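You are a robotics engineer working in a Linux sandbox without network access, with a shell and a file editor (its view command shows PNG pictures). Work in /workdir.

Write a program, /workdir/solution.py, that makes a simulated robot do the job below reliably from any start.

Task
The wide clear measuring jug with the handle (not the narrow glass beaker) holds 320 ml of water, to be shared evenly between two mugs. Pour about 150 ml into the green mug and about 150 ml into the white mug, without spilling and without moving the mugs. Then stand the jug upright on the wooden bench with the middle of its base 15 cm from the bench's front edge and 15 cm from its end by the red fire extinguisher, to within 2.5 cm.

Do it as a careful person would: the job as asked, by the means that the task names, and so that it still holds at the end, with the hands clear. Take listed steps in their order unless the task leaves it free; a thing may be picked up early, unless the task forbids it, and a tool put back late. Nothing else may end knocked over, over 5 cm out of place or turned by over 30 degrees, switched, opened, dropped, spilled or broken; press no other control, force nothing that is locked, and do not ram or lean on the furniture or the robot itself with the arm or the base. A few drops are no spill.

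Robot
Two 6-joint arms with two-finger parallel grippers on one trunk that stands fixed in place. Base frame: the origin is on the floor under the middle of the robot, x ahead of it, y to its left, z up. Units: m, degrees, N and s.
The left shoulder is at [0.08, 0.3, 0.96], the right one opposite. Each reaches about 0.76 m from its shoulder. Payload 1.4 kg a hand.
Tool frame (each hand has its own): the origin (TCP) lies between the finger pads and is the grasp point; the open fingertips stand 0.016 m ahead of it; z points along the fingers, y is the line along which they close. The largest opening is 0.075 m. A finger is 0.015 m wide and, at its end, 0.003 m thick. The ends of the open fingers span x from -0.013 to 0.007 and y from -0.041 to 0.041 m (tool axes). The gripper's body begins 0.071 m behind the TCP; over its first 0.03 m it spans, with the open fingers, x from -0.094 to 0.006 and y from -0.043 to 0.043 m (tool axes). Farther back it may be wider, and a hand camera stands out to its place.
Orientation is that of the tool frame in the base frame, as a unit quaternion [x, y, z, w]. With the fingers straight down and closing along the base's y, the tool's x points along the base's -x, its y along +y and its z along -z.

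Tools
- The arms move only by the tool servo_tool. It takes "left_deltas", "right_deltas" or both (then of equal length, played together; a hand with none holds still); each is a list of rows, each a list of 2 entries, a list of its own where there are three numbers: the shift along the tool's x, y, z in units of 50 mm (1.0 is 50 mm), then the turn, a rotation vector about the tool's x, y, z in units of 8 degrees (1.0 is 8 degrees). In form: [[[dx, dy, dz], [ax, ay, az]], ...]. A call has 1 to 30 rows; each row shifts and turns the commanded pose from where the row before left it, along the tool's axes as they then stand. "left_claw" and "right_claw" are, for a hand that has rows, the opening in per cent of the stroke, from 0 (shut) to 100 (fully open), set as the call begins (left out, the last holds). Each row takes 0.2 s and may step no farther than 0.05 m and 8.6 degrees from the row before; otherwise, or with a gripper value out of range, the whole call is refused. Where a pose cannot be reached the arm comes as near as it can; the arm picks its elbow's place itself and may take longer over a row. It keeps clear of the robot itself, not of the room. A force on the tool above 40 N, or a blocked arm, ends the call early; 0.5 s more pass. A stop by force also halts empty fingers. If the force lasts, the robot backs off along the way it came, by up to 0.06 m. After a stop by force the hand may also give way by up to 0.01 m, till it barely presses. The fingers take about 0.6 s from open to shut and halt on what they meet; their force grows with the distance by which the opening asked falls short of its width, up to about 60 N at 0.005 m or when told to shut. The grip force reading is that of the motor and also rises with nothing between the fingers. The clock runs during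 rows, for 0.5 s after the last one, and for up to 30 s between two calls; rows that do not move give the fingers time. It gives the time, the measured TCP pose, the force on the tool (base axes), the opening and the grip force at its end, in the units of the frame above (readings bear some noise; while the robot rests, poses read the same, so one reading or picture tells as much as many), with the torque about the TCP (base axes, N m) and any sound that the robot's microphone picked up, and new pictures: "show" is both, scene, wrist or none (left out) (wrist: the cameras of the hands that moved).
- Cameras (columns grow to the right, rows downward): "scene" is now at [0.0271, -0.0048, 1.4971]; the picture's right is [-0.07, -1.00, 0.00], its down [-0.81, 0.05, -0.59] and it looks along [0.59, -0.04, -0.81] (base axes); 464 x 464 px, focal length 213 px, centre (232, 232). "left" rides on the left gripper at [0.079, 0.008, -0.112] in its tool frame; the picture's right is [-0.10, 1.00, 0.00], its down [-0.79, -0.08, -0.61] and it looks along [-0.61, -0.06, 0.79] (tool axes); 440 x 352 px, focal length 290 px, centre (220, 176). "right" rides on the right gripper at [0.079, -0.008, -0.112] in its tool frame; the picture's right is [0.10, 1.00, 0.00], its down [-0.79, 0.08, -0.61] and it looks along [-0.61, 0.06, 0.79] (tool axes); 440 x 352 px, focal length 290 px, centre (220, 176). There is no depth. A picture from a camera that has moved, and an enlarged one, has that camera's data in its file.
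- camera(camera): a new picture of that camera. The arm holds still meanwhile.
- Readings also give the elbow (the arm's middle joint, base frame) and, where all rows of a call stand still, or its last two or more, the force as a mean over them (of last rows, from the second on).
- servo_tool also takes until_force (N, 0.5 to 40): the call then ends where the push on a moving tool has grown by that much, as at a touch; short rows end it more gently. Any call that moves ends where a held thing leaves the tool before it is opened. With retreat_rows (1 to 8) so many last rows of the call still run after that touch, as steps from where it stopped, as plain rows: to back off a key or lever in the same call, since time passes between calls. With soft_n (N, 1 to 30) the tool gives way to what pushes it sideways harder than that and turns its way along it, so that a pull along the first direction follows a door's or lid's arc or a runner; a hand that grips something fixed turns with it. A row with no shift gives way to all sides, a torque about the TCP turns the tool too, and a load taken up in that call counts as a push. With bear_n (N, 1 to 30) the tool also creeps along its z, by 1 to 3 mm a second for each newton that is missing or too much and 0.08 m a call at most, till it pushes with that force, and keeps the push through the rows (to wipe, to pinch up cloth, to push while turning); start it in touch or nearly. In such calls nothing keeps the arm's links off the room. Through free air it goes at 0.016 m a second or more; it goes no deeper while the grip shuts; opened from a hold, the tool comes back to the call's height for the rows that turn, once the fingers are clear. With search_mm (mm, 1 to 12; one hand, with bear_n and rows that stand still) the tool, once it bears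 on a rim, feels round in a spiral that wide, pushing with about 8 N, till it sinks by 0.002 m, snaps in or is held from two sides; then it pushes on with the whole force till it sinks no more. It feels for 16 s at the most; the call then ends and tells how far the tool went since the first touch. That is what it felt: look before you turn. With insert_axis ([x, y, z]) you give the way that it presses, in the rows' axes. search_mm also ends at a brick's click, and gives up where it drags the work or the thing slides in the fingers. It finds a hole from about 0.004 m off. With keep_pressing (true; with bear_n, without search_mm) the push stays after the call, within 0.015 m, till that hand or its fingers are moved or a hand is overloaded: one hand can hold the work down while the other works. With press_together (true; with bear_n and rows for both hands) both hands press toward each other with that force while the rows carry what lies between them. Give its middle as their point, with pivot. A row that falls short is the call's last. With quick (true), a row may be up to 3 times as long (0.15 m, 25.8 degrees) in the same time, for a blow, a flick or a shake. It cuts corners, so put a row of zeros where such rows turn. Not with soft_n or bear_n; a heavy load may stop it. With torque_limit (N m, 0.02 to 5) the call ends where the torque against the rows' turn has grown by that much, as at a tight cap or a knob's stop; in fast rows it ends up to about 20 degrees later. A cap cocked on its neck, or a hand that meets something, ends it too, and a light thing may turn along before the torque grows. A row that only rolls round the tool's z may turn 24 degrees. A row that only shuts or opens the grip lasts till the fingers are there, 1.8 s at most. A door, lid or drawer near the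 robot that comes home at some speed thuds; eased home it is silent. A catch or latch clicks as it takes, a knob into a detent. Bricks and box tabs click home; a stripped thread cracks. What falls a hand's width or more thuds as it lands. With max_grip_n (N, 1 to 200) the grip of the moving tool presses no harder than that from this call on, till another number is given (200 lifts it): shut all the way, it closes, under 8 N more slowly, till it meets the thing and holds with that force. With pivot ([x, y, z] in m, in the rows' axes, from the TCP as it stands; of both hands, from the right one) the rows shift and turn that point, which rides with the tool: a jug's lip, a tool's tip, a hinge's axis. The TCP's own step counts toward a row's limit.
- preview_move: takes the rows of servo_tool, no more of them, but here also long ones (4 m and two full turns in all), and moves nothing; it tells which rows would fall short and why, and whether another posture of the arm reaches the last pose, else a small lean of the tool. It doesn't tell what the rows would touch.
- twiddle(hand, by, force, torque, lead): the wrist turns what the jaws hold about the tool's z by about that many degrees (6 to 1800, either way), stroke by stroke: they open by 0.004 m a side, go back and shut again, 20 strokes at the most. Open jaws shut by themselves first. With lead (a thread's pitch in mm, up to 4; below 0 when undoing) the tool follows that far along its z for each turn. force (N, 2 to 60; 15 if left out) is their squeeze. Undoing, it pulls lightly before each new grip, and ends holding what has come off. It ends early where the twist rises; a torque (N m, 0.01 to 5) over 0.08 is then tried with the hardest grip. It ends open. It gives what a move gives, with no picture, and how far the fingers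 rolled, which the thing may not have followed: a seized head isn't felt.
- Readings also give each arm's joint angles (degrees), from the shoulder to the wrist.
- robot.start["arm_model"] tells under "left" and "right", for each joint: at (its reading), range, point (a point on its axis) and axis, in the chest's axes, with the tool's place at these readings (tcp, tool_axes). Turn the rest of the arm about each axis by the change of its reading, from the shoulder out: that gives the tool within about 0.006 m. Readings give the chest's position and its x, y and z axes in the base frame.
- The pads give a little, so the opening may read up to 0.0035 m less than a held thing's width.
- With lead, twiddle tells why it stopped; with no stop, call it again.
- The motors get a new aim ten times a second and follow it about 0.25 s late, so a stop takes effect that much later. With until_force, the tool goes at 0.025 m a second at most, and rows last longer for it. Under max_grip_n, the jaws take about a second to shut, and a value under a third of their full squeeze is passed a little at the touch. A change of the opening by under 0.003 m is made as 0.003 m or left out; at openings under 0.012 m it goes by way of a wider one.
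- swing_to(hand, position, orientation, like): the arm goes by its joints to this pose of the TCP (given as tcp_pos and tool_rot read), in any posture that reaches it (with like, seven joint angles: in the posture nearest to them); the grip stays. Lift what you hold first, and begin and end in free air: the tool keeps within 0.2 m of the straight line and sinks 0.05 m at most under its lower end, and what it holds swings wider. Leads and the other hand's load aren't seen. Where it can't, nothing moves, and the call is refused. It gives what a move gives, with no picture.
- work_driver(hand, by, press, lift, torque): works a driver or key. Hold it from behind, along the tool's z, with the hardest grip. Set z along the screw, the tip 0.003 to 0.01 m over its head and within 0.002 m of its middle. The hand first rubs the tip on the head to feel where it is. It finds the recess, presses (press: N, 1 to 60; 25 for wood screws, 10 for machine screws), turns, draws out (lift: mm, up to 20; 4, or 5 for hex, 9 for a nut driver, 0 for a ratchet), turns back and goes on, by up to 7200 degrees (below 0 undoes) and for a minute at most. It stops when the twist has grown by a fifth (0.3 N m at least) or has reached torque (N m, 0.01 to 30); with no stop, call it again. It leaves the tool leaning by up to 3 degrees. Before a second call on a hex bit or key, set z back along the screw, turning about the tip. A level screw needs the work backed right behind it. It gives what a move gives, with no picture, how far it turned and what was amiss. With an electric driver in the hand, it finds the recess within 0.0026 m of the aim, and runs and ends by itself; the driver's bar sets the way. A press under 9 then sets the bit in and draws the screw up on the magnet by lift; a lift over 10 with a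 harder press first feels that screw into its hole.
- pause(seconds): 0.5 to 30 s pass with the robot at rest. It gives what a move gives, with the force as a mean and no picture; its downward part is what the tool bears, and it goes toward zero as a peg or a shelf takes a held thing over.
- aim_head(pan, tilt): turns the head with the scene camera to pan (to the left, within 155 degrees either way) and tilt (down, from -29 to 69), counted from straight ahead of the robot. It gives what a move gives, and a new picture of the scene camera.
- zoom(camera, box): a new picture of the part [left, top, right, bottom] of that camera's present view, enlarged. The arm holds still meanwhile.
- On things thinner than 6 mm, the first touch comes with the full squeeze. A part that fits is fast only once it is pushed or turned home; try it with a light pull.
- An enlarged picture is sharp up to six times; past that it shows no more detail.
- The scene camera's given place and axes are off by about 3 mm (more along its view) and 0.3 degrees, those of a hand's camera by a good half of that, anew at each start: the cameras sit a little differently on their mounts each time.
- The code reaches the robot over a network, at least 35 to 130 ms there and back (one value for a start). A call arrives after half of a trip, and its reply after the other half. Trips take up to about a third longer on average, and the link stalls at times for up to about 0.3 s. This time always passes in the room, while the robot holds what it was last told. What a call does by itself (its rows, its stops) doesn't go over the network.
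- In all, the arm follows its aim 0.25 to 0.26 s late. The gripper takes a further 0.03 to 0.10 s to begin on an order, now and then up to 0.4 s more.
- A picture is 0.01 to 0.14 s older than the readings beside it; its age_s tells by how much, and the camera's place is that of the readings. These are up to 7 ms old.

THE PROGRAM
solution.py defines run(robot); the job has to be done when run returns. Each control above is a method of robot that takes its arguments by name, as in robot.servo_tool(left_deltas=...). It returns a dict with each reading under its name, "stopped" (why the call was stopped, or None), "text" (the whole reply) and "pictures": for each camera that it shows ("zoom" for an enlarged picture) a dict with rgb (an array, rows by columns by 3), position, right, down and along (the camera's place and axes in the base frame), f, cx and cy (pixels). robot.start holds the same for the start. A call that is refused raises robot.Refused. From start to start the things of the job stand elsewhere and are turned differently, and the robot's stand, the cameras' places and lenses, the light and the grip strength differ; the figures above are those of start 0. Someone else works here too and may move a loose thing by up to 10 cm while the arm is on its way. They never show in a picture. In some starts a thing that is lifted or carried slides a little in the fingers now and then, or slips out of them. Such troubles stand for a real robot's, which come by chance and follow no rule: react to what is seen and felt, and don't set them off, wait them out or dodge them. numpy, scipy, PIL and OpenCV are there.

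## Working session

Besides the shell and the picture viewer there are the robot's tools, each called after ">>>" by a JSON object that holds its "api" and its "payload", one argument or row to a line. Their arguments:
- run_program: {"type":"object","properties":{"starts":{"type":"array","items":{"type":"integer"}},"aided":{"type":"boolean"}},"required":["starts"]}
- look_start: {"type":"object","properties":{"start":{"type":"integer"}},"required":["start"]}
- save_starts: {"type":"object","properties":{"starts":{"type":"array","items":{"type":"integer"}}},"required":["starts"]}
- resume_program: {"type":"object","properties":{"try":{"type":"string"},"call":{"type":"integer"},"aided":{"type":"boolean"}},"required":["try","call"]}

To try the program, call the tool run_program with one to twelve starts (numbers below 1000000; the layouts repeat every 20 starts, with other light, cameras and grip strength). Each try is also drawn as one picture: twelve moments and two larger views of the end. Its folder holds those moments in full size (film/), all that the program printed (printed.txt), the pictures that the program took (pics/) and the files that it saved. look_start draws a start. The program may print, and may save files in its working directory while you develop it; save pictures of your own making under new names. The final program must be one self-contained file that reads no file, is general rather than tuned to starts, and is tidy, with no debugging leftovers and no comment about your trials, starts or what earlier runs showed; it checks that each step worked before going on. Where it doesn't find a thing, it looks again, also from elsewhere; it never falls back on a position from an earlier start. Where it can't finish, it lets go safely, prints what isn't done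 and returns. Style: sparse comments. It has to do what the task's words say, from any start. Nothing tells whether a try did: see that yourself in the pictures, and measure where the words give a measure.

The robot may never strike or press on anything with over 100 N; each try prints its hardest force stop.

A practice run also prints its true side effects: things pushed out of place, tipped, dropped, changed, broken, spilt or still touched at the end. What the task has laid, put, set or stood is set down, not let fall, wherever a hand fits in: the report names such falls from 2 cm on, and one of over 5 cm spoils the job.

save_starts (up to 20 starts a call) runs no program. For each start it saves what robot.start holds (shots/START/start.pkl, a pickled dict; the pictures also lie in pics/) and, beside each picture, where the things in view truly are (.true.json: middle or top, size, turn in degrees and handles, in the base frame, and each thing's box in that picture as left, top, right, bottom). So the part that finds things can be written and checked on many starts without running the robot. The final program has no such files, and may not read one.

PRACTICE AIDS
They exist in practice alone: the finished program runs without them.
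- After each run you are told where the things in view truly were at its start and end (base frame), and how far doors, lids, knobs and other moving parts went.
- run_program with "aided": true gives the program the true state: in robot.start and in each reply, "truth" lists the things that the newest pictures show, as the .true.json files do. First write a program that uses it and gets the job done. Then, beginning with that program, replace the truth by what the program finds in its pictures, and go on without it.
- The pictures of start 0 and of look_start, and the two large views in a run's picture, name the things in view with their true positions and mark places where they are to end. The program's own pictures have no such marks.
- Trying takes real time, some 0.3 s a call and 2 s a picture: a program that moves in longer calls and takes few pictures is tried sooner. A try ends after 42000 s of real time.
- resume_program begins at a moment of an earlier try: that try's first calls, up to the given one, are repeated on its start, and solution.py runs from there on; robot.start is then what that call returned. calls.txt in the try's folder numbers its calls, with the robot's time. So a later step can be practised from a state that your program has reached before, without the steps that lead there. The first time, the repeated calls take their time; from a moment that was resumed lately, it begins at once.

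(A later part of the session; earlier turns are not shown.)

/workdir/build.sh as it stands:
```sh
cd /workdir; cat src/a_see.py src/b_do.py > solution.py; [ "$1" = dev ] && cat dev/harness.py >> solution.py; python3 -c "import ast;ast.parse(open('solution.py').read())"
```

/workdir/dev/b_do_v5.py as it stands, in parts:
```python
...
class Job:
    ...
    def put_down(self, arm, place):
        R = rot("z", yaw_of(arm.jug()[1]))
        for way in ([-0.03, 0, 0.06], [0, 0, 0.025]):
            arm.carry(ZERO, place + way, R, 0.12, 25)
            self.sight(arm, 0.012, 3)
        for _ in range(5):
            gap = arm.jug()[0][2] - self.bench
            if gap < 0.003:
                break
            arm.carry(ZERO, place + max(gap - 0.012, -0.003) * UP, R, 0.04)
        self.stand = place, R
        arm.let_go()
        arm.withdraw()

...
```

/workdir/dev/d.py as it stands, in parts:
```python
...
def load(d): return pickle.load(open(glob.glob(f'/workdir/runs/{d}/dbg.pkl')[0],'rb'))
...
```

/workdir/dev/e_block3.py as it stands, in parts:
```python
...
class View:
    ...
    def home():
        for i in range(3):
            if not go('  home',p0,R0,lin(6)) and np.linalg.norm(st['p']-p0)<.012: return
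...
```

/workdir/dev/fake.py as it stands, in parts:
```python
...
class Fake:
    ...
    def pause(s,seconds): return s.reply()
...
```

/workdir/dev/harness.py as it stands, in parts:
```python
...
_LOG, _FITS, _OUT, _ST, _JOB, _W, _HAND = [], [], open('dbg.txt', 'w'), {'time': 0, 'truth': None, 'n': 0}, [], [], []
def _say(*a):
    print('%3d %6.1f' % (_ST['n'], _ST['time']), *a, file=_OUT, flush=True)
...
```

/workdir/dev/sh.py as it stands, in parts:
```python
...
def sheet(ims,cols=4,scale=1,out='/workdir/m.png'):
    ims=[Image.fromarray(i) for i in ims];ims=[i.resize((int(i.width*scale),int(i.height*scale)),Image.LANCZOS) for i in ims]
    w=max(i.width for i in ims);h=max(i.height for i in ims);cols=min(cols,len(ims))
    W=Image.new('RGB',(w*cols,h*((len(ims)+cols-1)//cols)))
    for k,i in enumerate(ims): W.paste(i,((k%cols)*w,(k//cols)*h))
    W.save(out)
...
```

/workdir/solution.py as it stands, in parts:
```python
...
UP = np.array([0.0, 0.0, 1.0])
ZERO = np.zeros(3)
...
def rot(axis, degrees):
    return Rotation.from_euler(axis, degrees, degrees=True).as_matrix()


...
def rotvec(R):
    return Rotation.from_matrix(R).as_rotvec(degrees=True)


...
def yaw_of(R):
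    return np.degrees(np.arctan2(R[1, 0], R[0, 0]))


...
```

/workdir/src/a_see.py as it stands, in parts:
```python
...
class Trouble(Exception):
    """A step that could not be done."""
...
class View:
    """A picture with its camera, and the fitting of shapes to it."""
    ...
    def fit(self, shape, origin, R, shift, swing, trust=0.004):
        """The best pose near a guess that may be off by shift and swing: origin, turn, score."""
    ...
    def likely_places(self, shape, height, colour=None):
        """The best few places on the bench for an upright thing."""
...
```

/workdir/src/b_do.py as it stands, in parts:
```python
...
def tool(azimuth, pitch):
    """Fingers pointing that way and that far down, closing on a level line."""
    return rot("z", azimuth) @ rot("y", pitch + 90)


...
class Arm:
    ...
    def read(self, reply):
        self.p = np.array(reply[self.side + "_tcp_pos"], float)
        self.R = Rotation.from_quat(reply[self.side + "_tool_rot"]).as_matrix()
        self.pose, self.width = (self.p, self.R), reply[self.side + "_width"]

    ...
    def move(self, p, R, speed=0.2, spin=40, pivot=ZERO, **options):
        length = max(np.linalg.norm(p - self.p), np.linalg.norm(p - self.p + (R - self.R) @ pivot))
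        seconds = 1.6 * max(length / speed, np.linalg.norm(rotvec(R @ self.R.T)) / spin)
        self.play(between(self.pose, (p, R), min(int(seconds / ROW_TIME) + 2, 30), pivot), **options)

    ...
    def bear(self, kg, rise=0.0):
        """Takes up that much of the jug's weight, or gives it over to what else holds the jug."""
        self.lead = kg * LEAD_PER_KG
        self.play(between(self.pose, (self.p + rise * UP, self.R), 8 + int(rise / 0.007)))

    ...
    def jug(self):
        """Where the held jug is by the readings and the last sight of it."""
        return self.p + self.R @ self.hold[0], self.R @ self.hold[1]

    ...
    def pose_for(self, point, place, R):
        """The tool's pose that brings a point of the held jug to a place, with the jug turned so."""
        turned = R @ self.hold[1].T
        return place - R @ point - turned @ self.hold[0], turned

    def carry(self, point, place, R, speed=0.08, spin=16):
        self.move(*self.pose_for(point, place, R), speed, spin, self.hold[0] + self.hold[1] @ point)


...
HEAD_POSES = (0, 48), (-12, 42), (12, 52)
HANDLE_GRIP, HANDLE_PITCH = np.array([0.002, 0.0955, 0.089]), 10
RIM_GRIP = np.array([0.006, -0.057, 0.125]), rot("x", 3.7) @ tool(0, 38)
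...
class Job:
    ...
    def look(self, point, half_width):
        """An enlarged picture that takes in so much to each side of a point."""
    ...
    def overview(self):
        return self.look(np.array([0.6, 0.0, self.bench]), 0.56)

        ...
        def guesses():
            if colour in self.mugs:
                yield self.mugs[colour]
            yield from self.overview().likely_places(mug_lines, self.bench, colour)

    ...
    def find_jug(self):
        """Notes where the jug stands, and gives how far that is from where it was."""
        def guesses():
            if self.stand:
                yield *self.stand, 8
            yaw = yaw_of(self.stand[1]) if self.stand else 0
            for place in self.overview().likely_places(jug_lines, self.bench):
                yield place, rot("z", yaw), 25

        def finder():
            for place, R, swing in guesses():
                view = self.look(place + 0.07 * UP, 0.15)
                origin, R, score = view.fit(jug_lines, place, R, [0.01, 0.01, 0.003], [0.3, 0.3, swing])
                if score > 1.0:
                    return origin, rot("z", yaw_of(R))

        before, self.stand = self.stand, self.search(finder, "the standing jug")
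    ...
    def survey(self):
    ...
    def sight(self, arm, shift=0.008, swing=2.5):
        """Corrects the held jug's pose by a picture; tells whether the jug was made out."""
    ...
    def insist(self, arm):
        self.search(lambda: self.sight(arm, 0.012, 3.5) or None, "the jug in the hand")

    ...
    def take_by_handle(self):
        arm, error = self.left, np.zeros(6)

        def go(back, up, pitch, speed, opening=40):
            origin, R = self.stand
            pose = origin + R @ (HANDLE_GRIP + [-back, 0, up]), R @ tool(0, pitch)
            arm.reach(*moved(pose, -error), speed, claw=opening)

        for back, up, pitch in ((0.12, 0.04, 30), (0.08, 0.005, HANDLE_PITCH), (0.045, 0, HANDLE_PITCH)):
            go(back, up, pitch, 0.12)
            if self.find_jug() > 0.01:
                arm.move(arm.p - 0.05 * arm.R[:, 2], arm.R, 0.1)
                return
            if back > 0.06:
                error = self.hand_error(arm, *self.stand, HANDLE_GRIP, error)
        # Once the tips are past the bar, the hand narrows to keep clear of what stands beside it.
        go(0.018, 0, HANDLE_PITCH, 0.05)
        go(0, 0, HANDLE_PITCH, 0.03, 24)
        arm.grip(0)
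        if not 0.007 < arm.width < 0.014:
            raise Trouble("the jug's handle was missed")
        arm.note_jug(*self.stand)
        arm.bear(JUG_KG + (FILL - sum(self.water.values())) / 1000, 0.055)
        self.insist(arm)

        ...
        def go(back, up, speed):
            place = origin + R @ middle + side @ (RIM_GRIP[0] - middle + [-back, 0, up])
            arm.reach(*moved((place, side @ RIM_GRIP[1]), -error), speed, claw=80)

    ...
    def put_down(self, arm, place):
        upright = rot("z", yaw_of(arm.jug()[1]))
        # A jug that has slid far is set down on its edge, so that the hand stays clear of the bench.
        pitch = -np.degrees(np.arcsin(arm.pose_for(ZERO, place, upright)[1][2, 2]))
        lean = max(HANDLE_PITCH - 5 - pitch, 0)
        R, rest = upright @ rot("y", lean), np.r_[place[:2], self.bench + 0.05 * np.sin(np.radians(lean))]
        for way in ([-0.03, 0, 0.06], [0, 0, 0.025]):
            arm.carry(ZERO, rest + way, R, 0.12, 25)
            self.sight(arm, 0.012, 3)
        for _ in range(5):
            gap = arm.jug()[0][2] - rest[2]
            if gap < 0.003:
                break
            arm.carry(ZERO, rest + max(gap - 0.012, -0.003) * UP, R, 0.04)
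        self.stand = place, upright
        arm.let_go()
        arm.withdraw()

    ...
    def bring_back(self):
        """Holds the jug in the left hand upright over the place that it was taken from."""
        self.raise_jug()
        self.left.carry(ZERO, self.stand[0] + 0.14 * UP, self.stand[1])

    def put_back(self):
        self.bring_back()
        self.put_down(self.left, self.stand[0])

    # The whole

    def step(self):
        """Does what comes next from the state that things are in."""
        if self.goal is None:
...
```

View /workdir/m.png

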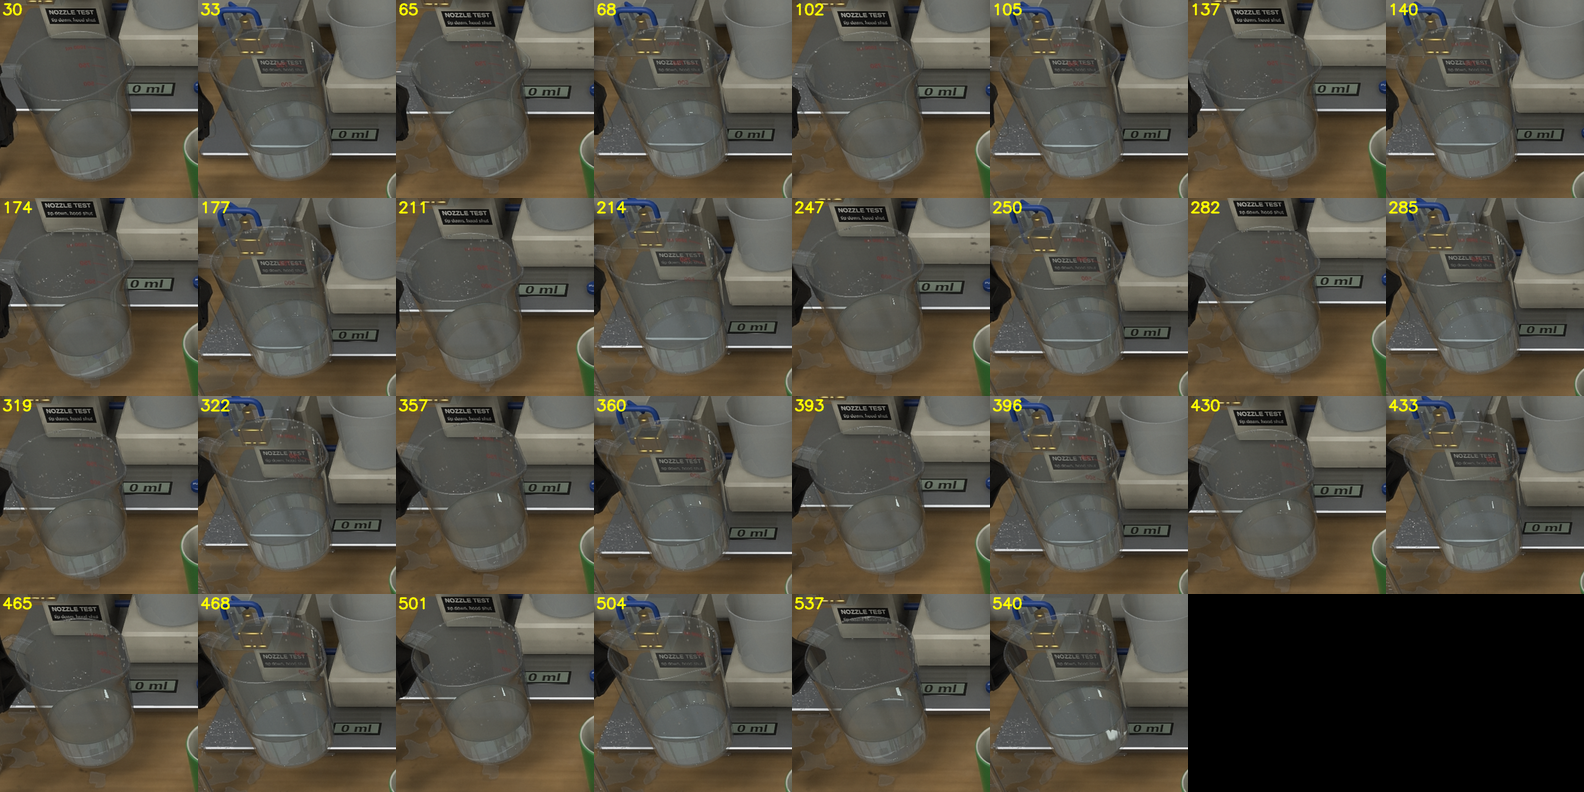

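```bash
cd /workdir; python3 - <<'E'
import sys;sys.path[:0]=['/workdir/dev','/workdir/src']
from d import *
D=load('024_start7010')
for i in (380,382,385,388,390):
    n,k,r=D['log'][i]; print(i+1,n,r.get('time'),r.get('left_width'),r.get('left_grip_force'),r.get('left_ft_force'),r.get('left_ft_torque'),[ (a,b) for a,b in r.items() if 'sound' in a])
print(D['log'][385][2]['text'][:900])
import glob
for run in sorted(glob.glob('runs/01[78]*')+glob.glob('runs/02[14]*')):
    D=load(run[5:]);g=[(r['left_grip_force'],r['left_width']) for n,k,r in D['log'] if 'left_grip_force' in r and r['left_grip_force']>15]
    g=np.array(g);print(run[5:],'F %.0f..%.0f med %.0f'%(g[:,0].min(),g[:,0].max(),np.median(g[:,0])),'w %.1f..%.1f'%(g[:,1].min()*1e3,g[:,1].max()*1e3),end=' | ')
D=load('024_start7010');ims=[]
for f in D['fits']:
    if f['n'] in (384,387,390): ims.append(f['pic']['rgb'].copy())
for h in D['hand']:
    if h['n'] in (385,388): ims.append(np.pad(h['pic']['rgb'],((0,112),(0,24),(0,0))))
sheet(ims,5,.7)
E
```

```text
381 servo_tool 728.0 0.0097 59.4 [-4.9, 0.7, 1.3] [-0.22, -0.01, -0.1] []
383 servo_tool 731.8 0.0097 60.0 [-0.9, 0.1, -8.3] [0.46, -0.23, 0.0] []
386 servo_tool 737.1 0.0183 16.3 [-0.7, 1.2, -7.7] [0.42, -0.51, -0.3] []
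389 servo_tool 741.8 0.0097 60.3 [10.8, 2.5, -3.9] [0.35, 0.04, -0.05] []
391 servo_tool 746.1 0.0097 59.9 [-4.8, -0.7, -1.7] [0.39, -0.04, 0.04] []
time: 737.1
left_tcp_pos: [0.6939, 0.3248, 1.0643]
left_tool_rot: [0.073, 0.77, -0.099, 0.627]
left_ft_force: [-0.7, 1.2, -7.7]
left_ft_torque: [0.42, -0.51, -0.3]
left_width: 0.0183
left_grip_force: 16.3
left_joint angles: [-7.7, 33.5, 0.0, 75.9, -7.4, 68.4, -0.9]
left_elbow: [0.2241, 0.322, 1.1801]
right_tcp_pos: [0.2797, -0.5801, 1.0503]
right_tool_rot: [0.366, 0.787, -0.21, 0.451]
right_ft_force: [0.5, -0.4, 0.5]
right_ft_torque: [-0.01, 0.04, 0.01]
right_width: 0.0749
right_grip_force: 0.1
right_joint angles: [-52.9, -22.6, 0.0, 125.0, 17.9, 87.5, -1.5]
right_elbow: [0.011, -0.2348, 1.204]
left joints allow a turn about the tool's z of: [120.0, -110.0]
chest position: [0.0004, 0.0001, 0.96]
chest axes: [[1.0, 0.0, -0.0002], [0.0, 1.0, -0.0001], [0.0002, 0.0001, 1.0]]
head pan, tilt: [0.1, 48.0]
017_start24 F 56..57 med 56 w 8.6..9.4 | 017_start25 F 50..51 med 50 w 9.7..9.7 | 017_start26 F 49..51 med 50 w 9.4..9.7 | 017_start28 F 51..53 med 52 w 8.9..9.1 | 017_start29 F 56..58 med 57 w 9.2..9.7 | 017_start30 F 59..60 med 60 w 9.6..9.9 | 017_start33 F 51..52 med 52 w 9.0..9.7 | 017_start36 F 59..60 med 60 w 8.8..9.9 | 018_start123457 F 55..57 med 56 w 9.4..9.7 | 018_start12347 F 50..51 med 50 w 8.7..9.2 | 018_start332 F 51..53 med 52 w 8.5..9.7 | 018_start40100 F 60..61 med 60 w 9.2..9.6 | 018_start4015 F 53..54 med 54 w 8.7..9.6 | 018_start5221 F 52..53 med 52 w 9.5..10.0 | 018_start598 F 52..52 med 52 w 9.5..10.1 | 018_start650011 F 56..58 med 57 w 9.2..10.0 | 018_start77342 F 51..52 med 51 w 9.2..9.6 | 018_start88874 F 52..53 med 53 w 9.2..9.4 | 018_start903 F 50..52 med 51 w 9.5..9.7 | 018_start999999 F 53..55 med 54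 w 9.5..9.7 | 021_start2014 F 52..54 med 53 w 9.4..9.7 | 021_start3018 F 52..52 med 52 w 9.4..9.9 | 021_start6206 F 49..51 med 50 w 9.2..9.7 | 021_start7010 F 59..61 med 60 w 9.4..9.7 | 021_start8801 F 52..52 med 52 w 8.4..10.8 | 024_start3018 F 51..53 med 52 w 9.4..10.1 | 024_start6206 F 49..51 med 50 w 9.2..10.3 | 024_start7010 F 16..61 med 60 w 9.4..18.3 | 024_start88874 F 52..54 med 53 w 9.5..9.9 | 
```

View /workdir/m.png

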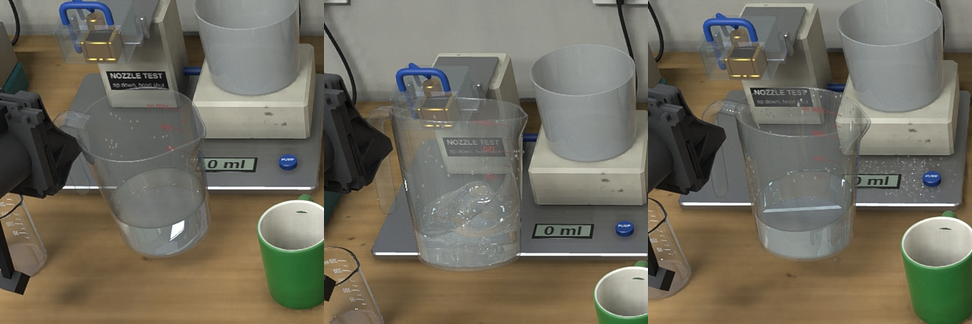

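```bash
cd /workdir && python3 - <<'E'
p='src/b_do.py';s=open(p).read()
def rep(a,b):
    global s
    assert s.count(a)==1,a
    s=s.replace(a,b)
rep('''        upright = rot("z", yaw_of(arm.jug()[1]))
        # A jug that has slid far is set down on its edge, so that the hand stays clear of the bench.
        pitch = -np.degrees(np.arcsin(arm.pose_for(ZERO, place, upright)[1][2, 2]))
        lean = max(HANDLE_PITCH - 5 - pitch, 0)
        R, rest = upright @ rot("y", lean), np.r_[place[:2], self.bench + 0.05 * np.sin(np.radians(lean))]
        for way in ([-0.03, 0, 0.06], [0, 0, 0.025]):
            arm.carry(ZERO, rest + way, R, 0.12, 25)
            self.sight(arm, 0.012, 3)
        for _ in range(5):
            gap = arm.jug()[0][2] - rest[2]
            if gap < 0.003:
                break
            arm.carry(ZERO, rest + max(gap - 0.012, -0.003) * UP, R, 0.04)
        self.stand = place, upright
''','''        R = rot("z", yaw_of(arm.jug()[1]))
        for way in ([-0.03, 0, 0.06], [0, 0, 0.025]):
            arm.carry(ZERO, place + way, R, 0.12, 25)
            self.sight(arm, 0.012, 3)
        for _ in range(5):
            gap = arm.jug()[0][2] - self.bench
            if gap < 0.003:
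                break
            arm.carry(ZERO, place + max(gap - 0.012, -0.003) * UP, R, 0.04)
        self.stand = place, R
''')
rep('''        self.bring_back()
        self.put_down(self.left, self.stand[0])
''','''        self.bring_back()
        place = self.stand[0]
        # If a slide has left the fingers pointing up, the hand's camera needs the room before the bench.
        if self.left.R[2, 2] > -0.07:
            place = np.r_[self.goal[0] - 0.085, place[1:]]
        self.put_down(self.left, place)
''')
open(p,'w').write(s)
E
cat > dev/extra2.py <<'E'

# ---- hold experiment
_VAR = {'A': ([0.002, 0.0955, 0.089], 10), 'D': ([0.011, 0.0955, 0.080], 14)}
def _do(s):
    global HANDLE_GRIP, HANDLE_PITCH
    s.survey(); home = s.stand[0].copy(); arm = s.left; risk = {}; ev = []
    grips = itertools.cycle('AD' if int(home[1] * 1e4) % 2 else 'DA'); conds = itertools.cycle(['move', 'soft', 'still', 'touch']); cond = next(conds); k = 0
    ang = lambda: rotvec(arm.hold[1].T @ tool(0, HANDLE_PITCH).T)[1]
    try:
      while _ST['time'] < 1500:
        v = next(grips); HANDLE_GRIP, HANDLE_PITCH = np.array(_VAR[v][0]), _VAR[v][1]
        _say('VARIANT', v)
        s.find_jug(); s.take_by_handle(); t0 = _ST['time']; a = ang(); hit = abs(a) > 7
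        if hit: ev.append('%s-lift%+.0f' % (v, a))
        while not hit and _ST['time'] < min(1500, t0 + 380):
            k += 1
            if k % 3 == 0: cond = next(conds)
            t = _ST['time']; R = np.eye(3); f = dict(max_grip_n=35 if cond == 'soft' else 200)
            for i in range(2):
                if cond == 'still': s.robot.pause(seconds=5); continue
                for z in (0.0 if cond == 'touch' else 0.04, 0.11):
                    arm.move(*arm.pose_for(ZERO, home + z * UP, R), 0.08, 16, **f)
                    if z == 0: arm.bear(0); arm.bear(.52, .02)
            s.insist(arm); _HAND.pop()
            _FITS[:] = _FITS[-200:]
            risk[v + cond] = risk.get(v + cond, 0) + _ST['time'] - t
            b = ang(); hit = abs(b - a) > 4; _say('COND', cond, '%.1f' % b)
            if hit: ev.append('%s-%s%+.0f@%.0f' % (v, cond, b - a, _ST['time'] - t0))
            a = b
        arm.move(*arm.pose, max_grip_n=200)
        s.stand = home, np.eye(3); s.bring_back()
        s.put_down(arm, np.r_[s.goal[0] - 0.085, home[1:]] if hit else home)
    except Trouble as t: print(str(t)[:80])
    print(*ev); print({k: round(v) for k, v in sorted(risk.items())}); _HAND[:] = _HAND[:0]
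Job.do = _do
E
sed -i 's/^_wrap(Job, .insist.*/_wrap(Job, "insist", lambda s, r, arm: _hand(arm, "sight"))/' dev/harness.py
sh build.sh dev && cat dev/extra2.py >> solution.py && sed -i 's/^_wrap(Job, "insist".*//; s/s.insist(arm); _HAND.pop()/s.insist(arm)/' solution.py
```

```text
(no output)
```

>>> {"api": "run_program", "payload": {
  "starts": [6206,7010,903,2003]
}}

```text
start 6206: the program ran to its end; ended at 1013 s after 428 calls; force stops 0; side effects: none; picture: runs/025_start6206/film.png
truly, at the start (base frame, m): measuring jug middle [0.589, 0.241, 0.932], turned 90.0 degrees; mug middle [0.577, 0.065, 0.907], turned -16.0 degrees; mug middle [0.604, -0.106, 0.907], turned 174.0 degrees; wash bench top [0.79, 0.16, 0.86], turned -90.0 degrees; lab beaker middle [0.58, 0.4, 0.907], turned 90.0 degrees; teaspoon middle [0.66, 0.5, 0.867], turned -180.0 degrees; kettle switch middle [0.803, -0.177, 0.898], turned to 0.0 degrees (shut 0.0, open 14.0); nozzle rig hood middle [0.789, 0.321, 1.051], turned to -0.0 degrees (shut 0.0, open 100.0)
truly, at the end (base frame, m): measuring jug middle [0.544, 0.242, 0.932], turned 89.0 degrees; mug middle [0.577, 0.065, 0.907], turned -16.0 degrees; mug middle [0.604, -0.106, 0.907], turned 174.0 degrees; wash bench top [0.79, 0.16, 0.86], turned -90.0 degrees; lab beaker middle [0.58, 0.4, 0.907], turned 90.0 degrees; spray nozzle middle [0.56, 0.53, 0.875], turned 90.0 degrees; teaspoon middle [0.66, 0.5, 0.867], turned -180.0 degrees; spray nozzle middle [0.56, 0.59, 0.875], turned 90.0 degrees; nozzle rig hood middle [0.789, 0.321, 1.051], turned to -0.0 degrees (shut 0.0, open 100.0); spray nozzle middle [0.56, 0.65, 0.875], turned 90.0 degrees; nozzle rig middle [0.84, 0.25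, 0.949], turned -90.0 degrees; ultrasonic bath timer dial middle [0.751, 0.655, 0.911], turned to 0.0 degrees (shut 0.0, open 90.0); ultrasonic bath middle [0.84, 0.6, 0.915], turned -90.0 degrees
truly, parts that move: kettle switch turns from 0 (shut) to 14 (open) degrees: 0 at the start, 0 to 0 on the way, 0 at the end; nozzle rig hood turns from 0 (shut) to 100 (open) degrees: -0 at the start, -0 to -0 on the way, -0 at the end; nozzle rig pump button slides from 0 (shut) to 4 (open) mm: -0 at the start, -0 to -0 on the way, -0 at the end; ultrasonic bath start button slides from 0 (shut) to 4 (open) mm: -0 at the start, -0 to -0 on the way, -0 at the end; ultrasonic bath timer dial turns from 0 (shut) to 90 (open) degrees: 0 at the start, 0 to 0 on the way, 0 at the end
a place was out of the left hand's reach
D-soft-7@11 A-touch-5@100 D-move-5@45 A-touch-7@131
{'Amove': 97, 'Asoft': 117, 'Astill': 168, 'Atouch': 233, 'Dmove': 22, 'Dsoft': 11, 'Dtouch': 23}
WATERS
FINAL [0, 0] time 1011.1 widths

start 7010: the program ran to its end; ended at 1537 s after 647 calls; force stops 0; side effects: none; picture: runs/025_start7010/film.png
truly, at the start (base frame, m): measuring jug middle [0.652, 0.246, 0.932], turned 90.0 degrees; mug middle [0.623, 0.078, 0.907], turned -5.0 degrees; mug middle [0.651, -0.072, 0.907], turned -100.0 degrees; wash bench top [0.84, 0.16, 0.86], turned -90.0 degrees; lab beaker middle [0.63, 0.4, 0.907], turned 90.0 degrees; teaspoon middle [0.71, 0.5, 0.867], turned -180.0 degrees
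truly, at the end (base frame, m): measuring jug middle [0.656, 0.248, 0.932], turned 90.0 degrees; mug middle [0.623, 0.078, 0.907], turned -5.0 degrees; mug middle [0.651, -0.072, 0.907], turned -100.0 degrees; wash bench top [0.84, 0.16, 0.86], turned -90.0 degrees; lab beaker middle [0.647, 0.406, 0.907], turned 108.0 degrees; spray nozzle middle [0.61, 0.53, 0.875], turned 90.0 degrees; spray nozzle middle [0.61, 0.59, 0.875], turned 90.0 degrees; teaspoon middle [0.71, 0.5, 0.867], turned -180.0 degrees; spray nozzle middle [0.61, 0.65, 0.875], turned 90.0 degrees
truly, parts that move: nozzle rig hood turns from 0 (shut) to 100 (open) degrees: -0 at the start, -0 to -0 on the way, -0 at the end; nozzle rig pump button slides from 0 (shut) to 4 (open) mm: -0 at the start, -0 to -0 on the way, -0 at the end; ultrasonic bath start button slides from 0 (shut) to 4 (open) mm: -0 at the start, -0 to -0 on the way, -0 at the end
D-move-6@173 A-soft-5@40 A-touch-7@257 D-soft-4@211
{'Amove': 51, 'Asoft': 70, 'Astill': 83, 'Atouch': 141, 'Dmove': 151, 'Dsoft': 141, 'Dstill': 194, 'Dtouch': 284}
WATERS
FINAL [0, 0] time 1534.9 widths

start 903: the program ran to its end; ended at 239 s after 101 calls; force stops 0; side effects: spilled 3 ml or g; jug was dropped, not set down; something was spilt; measuring jug was let fall 6 cm into its place; picture: runs/025_start903/film.png
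truly, at the start (base frame, m): measuring jug middle [0.581, 0.18, 0.932], turned 90.0 degrees; mug middle [0.561, 0.015, 0.907], turned -179.0 degrees; mug middle [0.586, -0.106, 0.907], turned 13.0 degrees; wash bench top [0.79, 0.11, 0.86], turned -90.0 degrees; lab beaker middle [0.58, 0.35, 0.907], turned 90.0 degrees; spray nozzle middle [0.56, 0.48, 0.875], turned 90.0 degrees; nozzle rig hood middle [0.789, 0.271, 1.051], turned to -0.0 degrees (shut 0.0, open 100.0)
truly, at the end (base frame, m): measuring jug middle [0.617, 0.188, 0.932], turned -3.0 degrees; mug middle [0.561, 0.015, 0.907], turned -179.0 degrees; mug middle [0.586, -0.106, 0.907], turned 13.0 degrees; wash bench top [0.79, 0.11, 0.86], turned -90.0 degrees; nozzle rig hood middle [0.789, 0.271, 1.051], turned to -0.0 degrees (shut 0.0, open 100.0); lab beaker middle [0.58, 0.35, 0.907], turned 90.0 degrees; nozzle rig pump button middle [0.755, 0.06, 0.877], slid to -0.0 (shut 0.0, open 0.004); nozzle rig middle [0.84, 0.2, 0.949], turned -90.0 degrees
truly, parts that move: nozzle rig hood turns from 0 (shut) to 100 (open) degrees: -0 at the start, -0 to -0 on the way, -0 at the end; ultrasonic bath start button slides from 0 (shut) to 4 (open) mm: -0 at the start, -0 to -0 on the way, -0 at the end; nozzle rig pump button slides from 0 (shut) to 4 (open) mm: -0 at the start, -0 to -0 on the way, -0 at the end
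STOPPED 98 stopped in row 7 (left hand): the held thing left the tool; 
the jug slipped out of the left hand

{'Amove': 21, 'Asoft': 33, 'Astill': 42, 'Atouch': 72}
WATERS
FINAL [0, 0] time 236.4 widths

start 2003: the program ran to its end; ended at 1539 s after 623 calls; force stops 0; side effects: none; picture: runs/025_start2003/film.png
truly, at the start (base frame, m): measuring jug middle [0.581, 0.18, 0.932], turned 90.0 degrees; mug middle [0.561, 0.015, 0.907], turned -179.0 degrees; mug middle [0.586, -0.106, 0.907], turned 13.0 degrees; wash bench top [0.79, 0.11, 0.86], turned -90.0 degrees; lab beaker middle [0.58, 0.35, 0.907], turned 90.0 degrees; spray nozzle middle [0.56, 0.48, 0.875], turned 90.0 degrees; nozzle rig hood middle [0.789, 0.271, 1.051], turned to -0.0 degrees (shut 0.0, open 100.0)
truly, at the end (base frame, m): measuring jug middle [0.581, 0.178, 0.932], turned 89.0 degrees; mug middle [0.561, 0.015, 0.907], turned -179.0 degrees; mug middle [0.586, -0.106, 0.907], turned 13.0 degrees; wash bench top [0.79, 0.11, 0.86], turned -90.0 degrees; lab beaker middle [0.58, 0.35, 0.907], turned 90.0 degrees; spray nozzle middle [0.56, 0.48, 0.875], turned 90.0 degrees; teaspoon middle [0.66, 0.45, 0.867], turned -180.0 degrees; nozzle rig hood middle [0.789, 0.271, 1.051], turned to -0.0 degrees (shut 0.0, open 100.0)
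truly, parts that move: nozzle rig hood turns from 0 (shut) to 100 (open) degrees: -0 at the start, -0 to -0 on the way, -0 at the end; ultrasonic bath start button slides from 0 (shut) to 4 (open) mm: -0 at the start, -0 to -0 on the way, -0 at the end; nozzle rig pump button slides from 0 (shut) to 4 (open) mm: -0 at the start, -0 to -0 on the way, -0 at the end

{'Amove': 88, 'Asoft': 87, 'Astill': 98, 'Atouch': 188, 'Dmove': 153, 'Dsoft': 139, 'Dstill': 195, 'Dtouch': 304}
WATERS
FINAL [0, 0] time 1536.4 widths
```

```bash
cd /workdir; for r in 6206 7010 2003 903; do echo "== $r"; grep "COND\|VARIANT" runs/025_start$r/dbg.txt | awk '{ if ($3=="VARIANT") printf "\n[%s @%s] ",$4,$1; else printf "%s%s ",substr($4,1,2),$5 }' | cut -c1-420; echo; done; tail -22 runs/025_start903/dbg.txt | cut -c1-190
```

```text
== 6206

[A @11] mo-3.0 mo-3.0 so-3.3 so-3.5 so-3.5 st-3.3 st-3.2 st-3.0 to-3.7 to-3.8 to-3.7 mo-3.6 mo-3.7 mo-5.7 so-5.7 so-5.7 so-5.5 st-5.3 st-5.1 st-5.0 to-5.6 to-5.5 to-5.3 mo-5.3 mo-5.3 mo-5.4 so-5.3 
[D @192] so-8.6 
[A @231] so-2.8 st-2.6 st-2.4 st-2.3 to-3.0 to-8.4 
[D @296] to-3.9 mo-4.0 mo-9.3 
[A @348] mo-5.3 so-5.9 so-8.5 so-8.4 st-8.1 st-8.0 st-7.9 to-8.4 to-15.2 

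== 7010

[D @11] mo1.9 mo1.7 so1.7 so1.7 so1.7 st1.9 st2.1 st2.3 to1.5 to1.7 to-1.6 mo-7.6 
[A @109] mo2.7 mo2.7 so2.6 so-2.0 
[D @163] so2.3 st2.6 st2.8 st2.9 to2.2 to-1.1 to-0.9 mo-1.0 mo-0.9 mo-1.0 so-1.0 so-1.0 so-0.9 st-0.7 st-0.4 st-0.3 to-1.1 to-1.0 to-3.0 mo-6.7 mo-6.6 mo-6.6 so-6.5 so-9.8 so-10.0 st-9.9 st-9.7 
[A @343] st2.9 to2.9 to2.8 to3.0 mo3.0 mo3.0 mo2.8 so2.9 so3.0 so2.9 st3.1 st3.4 st3.6 to3.1 to3.3 to-3.8 
[D @473] mo0.6 mo0.7 mo0.6 so-1.9 so-1.7 so-1.7 st-1.4 st-1.4 st-1.2 to-1.8 to-1.7 to-1.8 mo-1.7 mo-1.8 mo-1.7 so-6.1 
[A @592] so2.9 so2.1 st2.4 st2.5 

== 2003

[D @11] mo-0.5 mo-0.4 so-0.3 so-0.3 so-0.3 st0.1 st-0.1 st0.2 to-0.1 to0.1 to0.1 mo0.2 mo0.3 mo0.3 so0.1 so0.3 so0.1 st0.3 st0.5 st0.7 to0.4 to0.5 to0.6 mo0.7 mo0.6 mo0.6 so0.6 
[A @197] so-0.6 so-0.4 st-0.2 st-0.1 st0.2 to0.1 to0.3 to0.5 mo0.5 mo0.6 mo0.6 so0.7 so0.6 so0.6 st0.8 st1.1 st1.2 to1.2 to1.2 to1.4 mo1.6 mo1.6 mo1.5 so1.5 so1.6 so1.6 st1.9 
[D @376] st2.2 st2.4 to2.3 to2.5 to2.8 mo2.8 mo2.9 mo2.9 so2.9 so2.9 so2.9 st3.1 st3.4 st3.6 to3.3 to3.4 to3.5 mo3.7 mo3.8 mo3.7 so3.7 so3.8 so3.8 st4.0 st4.2 st4.4 to3.9 
[A @557] to0.1 to0.2 mo0.2 mo0.3 

== 903

[A @11] mo-1.5 mo-1.3 so-2.9 so-2.9 so-2.9 st-2.7 st-2.5 st-2.4 to-2.1 to-1.4 to-2.9 

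 83  198.7 left 10 err [-6.1  1.6  0.2] [ 0.9 -0.2  0. ] w 0.0097 tilt 2.2 base z 19 lead 64
 84  201.3 left 10 err [ 6.7 -1.1 -4.7] [0.6 0.5 0.1] w 0.0097 tilt 0.8 base z 104 lead 67
 85  201.3 FIT sight<<lambda><search jug score 1.45 at [592.  164.7 964.7] moved [ 1.3 -0.8 -1.1] [ 0.1 -0.6  0. ] tilt 0.7 yaw 0.2 
 85  201.3 COND touch -1.4
 86  207.6 left 12 err [-4.5 -0.2 18.7] [-0.1 -1.5 -0. ] w 0.0097 tilt 1.5 base z 19 lead 50
 87  209.8 left 8 err [ -6.8   1.3 -17.1] [ 1.   3.3 -0. ] w 0.0097 tilt 2.0 base z -1 lead 18
 88  212.4 left 10 err [-5.9  1.   1.4] [ 0.8 -0.2  0.1] w 0.0097 tilt 2.4 base z 19 lead 63
 89  215.1 left 10 err [ 5.9 -1.1 -3.9] [ 0.7  0.5 -0.1] w 0.0097 tilt 0.9 base z 104 lead 65
 90  218.1 left 12 err [-4.5 -0.8 17.1] [-0.2 -1.2  0.1] w 0.0095 tilt 1.2 base z 17 lead 49
 91  220.3 left 8 err [ -4.4   1.2 -11.5] [ 0.9  2.  -0. ] w 0.0097 tilt 1.1 base z 4 lead 12
 92  223.0 left 10 err [-5.3  1.  -2.2] [0.9 0.3 0.2] w 0.0085 tilt 2.0 base z 20 lead 66
 93  225.6 left 10 err [ 6.3 -1.  -3.8] [0.6 0.3 0.1] w 0.0085 tilt 0.7 base z 105 lead 69
 94  225.6 FIT sight<<lambda><search jug score 1.45 at [596.8 165.3 962.2] moved [15.9 -1.  -5.2] [0.5 1.5 3.4] tilt 2.1 yaw 3.5 
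 94  225.6 COND touch -2.9
 95  230.5 left 8 err [-3.  -1.2 17.8] [-0.4 -1.4  0.1] w 0.0085 tilt 1.4 base z 58 lead 51
 96  232.6 left 7 err [  1.5  -0.6 -14.9] [-0.3  1.  -0.1] w 0.0085 tilt 1.0 base z 95 lead 66
 97  234.6 left 7 err [-2.5  0.1 15.5] [-0.3 -1.  -0.2] w 0.0085 tilt 1.0 base z 56 lead 51
 98  236.4 STOPPED stopped in row 7 (left hand): the held thing left the tool; the commanded pose is now the measured one
100  236.4 FIT finder<search<find_mug mug score 0.89 at [582.8  15.5 859.9] moved [ 0.1  0.  -0.1] [-0.  0.  0.] tilt 0.0 yaw 0.0 
100  236.4 WATER None
101  236.4 FIT finder<search<find_mug mug score 0.97 at [ 568.8 -109.1  863.8] moved [-0.1  0.   0.1] [-0. -0. -0.] tilt 0.0 yaw -0.0 
101  236.4 WATER None
```

```bash
cd /workdir && python3 - <<'E'
p='src/b_do.py';s=open(p).read()
def rep(a,b):
    global s
    assert s.count(a)==1,a
    s=s.replace(a,b)
rep("HANDLE_GRIP, HANDLE_PITCH = np.array([0.002, 0.0955, 0.089]), 10","HANDLE_GRIP = np.array([0.007, 0.0955, 0.088])")
rep('''        def go(back, up, pitch, speed, opening=40):
            origin, R = self.stand
''','''        def go(back, speed, up=0.0, pitch=10, opening=40):
            origin, R = self.stand
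            if abs(yaw_of(R)) > 45:
                raise Trouble("the jug's handle is turned out of reach")
''')
rep('''((0.12, 0.04, 30), (0.08, 0.005, HANDLE_PITCH), (0.045, 0, HANDLE_PITCH)):
            go(back, up, pitch, 0.12)''','''((0.125, 0.04, 30), (0.085, 0.005, 10), (0.05, 0.0, 10)):
            go(back, 0.12, up, pitch)''')
rep("go(0.018, 0, HANDLE_PITCH, 0.05)","go(0.023, 0.05)")
rep("go(0, 0, HANDLE_PITCH, 0.03, 24)","go(0, 0.03, opening=24)")
rep('''                yield *self.stand, 8
            yaw = yaw_of(self.stand[1]) if self.stand else 0
            for place in self.overview().likely_places(jug_lines, self.bench):
                yield place, rot("z", yaw), 25

        def finder():
            for place, R, swing in guesses():
                view = self.look(place + 0.07 * UP, 0.15)
                origin, R, score = view.fit(jug_lines, place, R, [0.01, 0.01, 0.003], [0.3, 0.3, swing])
                if score > 1.0:
                    return origin, rot("z", yaw_of(R))
''','''                yield self.stand[0], [yaw_of(self.stand[1])], 8
            for place in self.overview().likely_places(jug_lines, self.bench):
                yield place, (0, -60, 60, -120, 120, 180), 25

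        def finder():
            for place, yaws, swing in guesses():
                view = self.look(place + 0.07 * UP, 0.15)
                for R in (rot("z", yaw) for yaw in yaws):
                    origin, R, score = view.fit(jug_lines, place, R, [0.01, 0.01, 0.003], [0.3, 0.3, swing])
                    if score > 1.0:
                        return origin, rot("z", yaw_of(R))
''')
open(p,'w').write(s)
E
cat > dev/s2.py <<'E'
import sys,time;sys.path[:0]=['/workdir/dev','/workdir/src']
from d import *
np.set_printoptions(precision=0,suppress=True,linewidth=200)
for run in ('024_start3018','024_start7010'):
    F=[f for f in load(run)['fits'] if 'find_jug' in f['who'] and .5<f['fit'][2]<1 and f['args'][1][2]==25][:2]
    for f in F:
        v=View(f['pic'])
        print(run,f['n'],[('%.2f'%g[2],round(yaw_of(g[1]))) for g in (v.fit(jug_lines,f['guess'][0],rot('z',y),[.01,.01,.003],[.3,.3,25]) for y in (0,-60,60,-120,120,180))])
E
python3 dev/s2.py; sh build.sh; python3 dev/fake.py 'range(20)' b 2>&1 | grep -v "^Done" | cut -c1-150
```

```text
024_start3018 370 [('0.65', -42), ('1.34', -168), ('0.62', 88), ('1.34', -168), ('1.34', -168), ('1.34', -168)]
024_start3018 383 [('0.66', -45), ('1.39', -169), ('0.60', 77), ('1.39', -169), ('1.39', -169), ('1.39', -169)]
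024_start7010 420 [('0.62', -76), ('0.62', -76), ('1.27', 172), ('1.28', 172), ('1.28', 172), ('1.28', 172)]
024_start7010 441 [('0.62', -76), ('0.62', -76), ('1.25', 172), ('1.25', 172), ('1.25', 172), ('1.25', 172)]
0 calls 43 clear 3 ik 0.0 q4min 51 j5 59 j7 85 17l18:27 18l4:28
1 calls 43 clear 3 ik 0.0 q4min 56 j5 60 j7 84 
2 calls 43 clear 3 ik 0.0 q4min 71 j5 59 j7 83 
3 calls 43 clear 3 ik 0.0 q4min 60 j5 60 j7 84 
4 calls 43 clear 2 ik 0.0 q4min 52 j5 59 j7 84 17l18:29 18l4:29
5 calls 43 clear 3 ik 0.0 q4min 64 j5 60 j7 84 
6 calls 43 clear 2 ik 0.0 q4min 52 j5 59 j7 84 19l30:28 20l24:28
7 calls 43 clear 3 ik 0.0 q4min 69 j5 60 j7 84 
8 calls 43 clear 2 ik 0.0 q4min 67 j5 59 j7 83 
9 calls 43 clear 3 ik 0.0 q4min 45 j5 60 j7 85 17l18:19 18l4:19 19l30:23 20l24:25
10 calls 43 clear 2 ik 0.0 q4min 47 j5 61 j7 83 17l17:22 18l4:23 19l30:27 20l24:27 36r19:28 37r4:22 38r4:22 39r4:28 40r8:29 41r7:29 42r13:29
11 calls 43 clear 2 ik 0.0 q4min 67 j5 60 j7 84 
12 calls 41 clear 3 ik 0.0 q4min 71 j5 62 j7 85 
13 calls 43 clear 3 ik 0.0 q4min 52 j5 60 j7 84 17l17:30 19l30:28 20l24:28
14 calls 43 clear 3 ik 0.0 q4min 64 j5 61 j7 83 
15 calls 43 clear 3 ik 0.0 q4min 71 j5 59 j7 83 
16 calls 43 clear 3 ik 0.0 q4min 71 j5 60 j7 84 
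17 calls 43 clear 2 ik 0.0 q4min 71 j5 60 j7 83 
18 calls 43 clear 2 ik 0.0 q4min 63 j5 60 j7 83 
19 calls 43 clear 2 ik 0.0 q4min 71 j5 59 j7 82 
```

```bash
cd /workdir && sed -i 's/(0, -60, 60, -120, 120, 180), 25/(0, -120, 120), 25/' src/b_do.py && sed 's#src/b_do.py#dev/b_do_v4.py#' dev/fake.py > /tmp/fake4.py && python3 /tmp/fake4.py '[0,3,9]' b | grep -v ^Done | cut -c1-60; python3 dev/fake.py '[0,3,9]' | grep -v ^Done | cut -c1-60; python3 dev/fake.py '[3]' v | grep -v flow | sed -n 12,22p | cut -c1-120; sh build.sh dev; python3 -m pyflakes solution.py 2>&1 | head
```

```text
0 calls 42 clear 2 ik 0.0 q4min 54 j5 59 j7 84 
3 calls 42 clear 2 ik 0.0 q4min 62 j5 60 j7 84 
9 calls 42 clear 2 ik 0.0 q4min 48 j5 60 j7 84 16l17:22 17l4
0 calls 43 clear 12 ik 0.0 q4min 51 j5 59 j7 85 17l18:27 18l
3 calls 43 clear 12 ik 0.0 q4min 60 j5 60 j7 84 
9 calls 43 clear 12 ik 0.0 q4min 45 j5 60 j7 85 17l18:19 18l
12 left 5 [ 634.2  189.1 1098.1] jug [626.  186.  968.3] 45.0 -17 clear 51 
13 left 30 [ 630.1  170.9 1115.4] jug [632.3 189.6 986.8] 55.5 -17 clear 12 
14 left 30 [ 630.5  172.3 1113.9] jug [632.3 189.3 985. ] 54.8 -17 clear 12 
15 left 30 [ 630.4  171.9 1114.3] jug [632.3 189.4 985.4] 55.0 -17 clear 12 
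16 left 6 [ 630.4  171.9 1154.9] jug [ 632.3  189.4 1026. ] 55.0 -17 clear 12 
17 left 15 [ 645.1   38.  1161.5] jug [ 646.1   55.3 1032.6] 54.4 -27 clear 12 
18 left 4 [ 641.3   30.4 1155.9] jug [ 646.8   56.8 1028.6] 58.9 -27 clear 12 
19 left 30 [ 633.9    9.4 1178.3] jug [ 657.3   53.6 1058.3] 70.0 -27 clear 12 
20 left 24 [ 554.3   99.  1091.9] jug [ 501.5   19.5 1003.5] 0.7 -30 clear 12 
21 left 12 [ 433.8   79.2 1048. ] jug [380.   0. 960.] 0.0 -30 clear 12 
22 left 2 [ 433.8   79.2 1048. ] jug [380.   0. 960.] 0.0 -30 clear 12 
python3.13: No module named pyflakes
```

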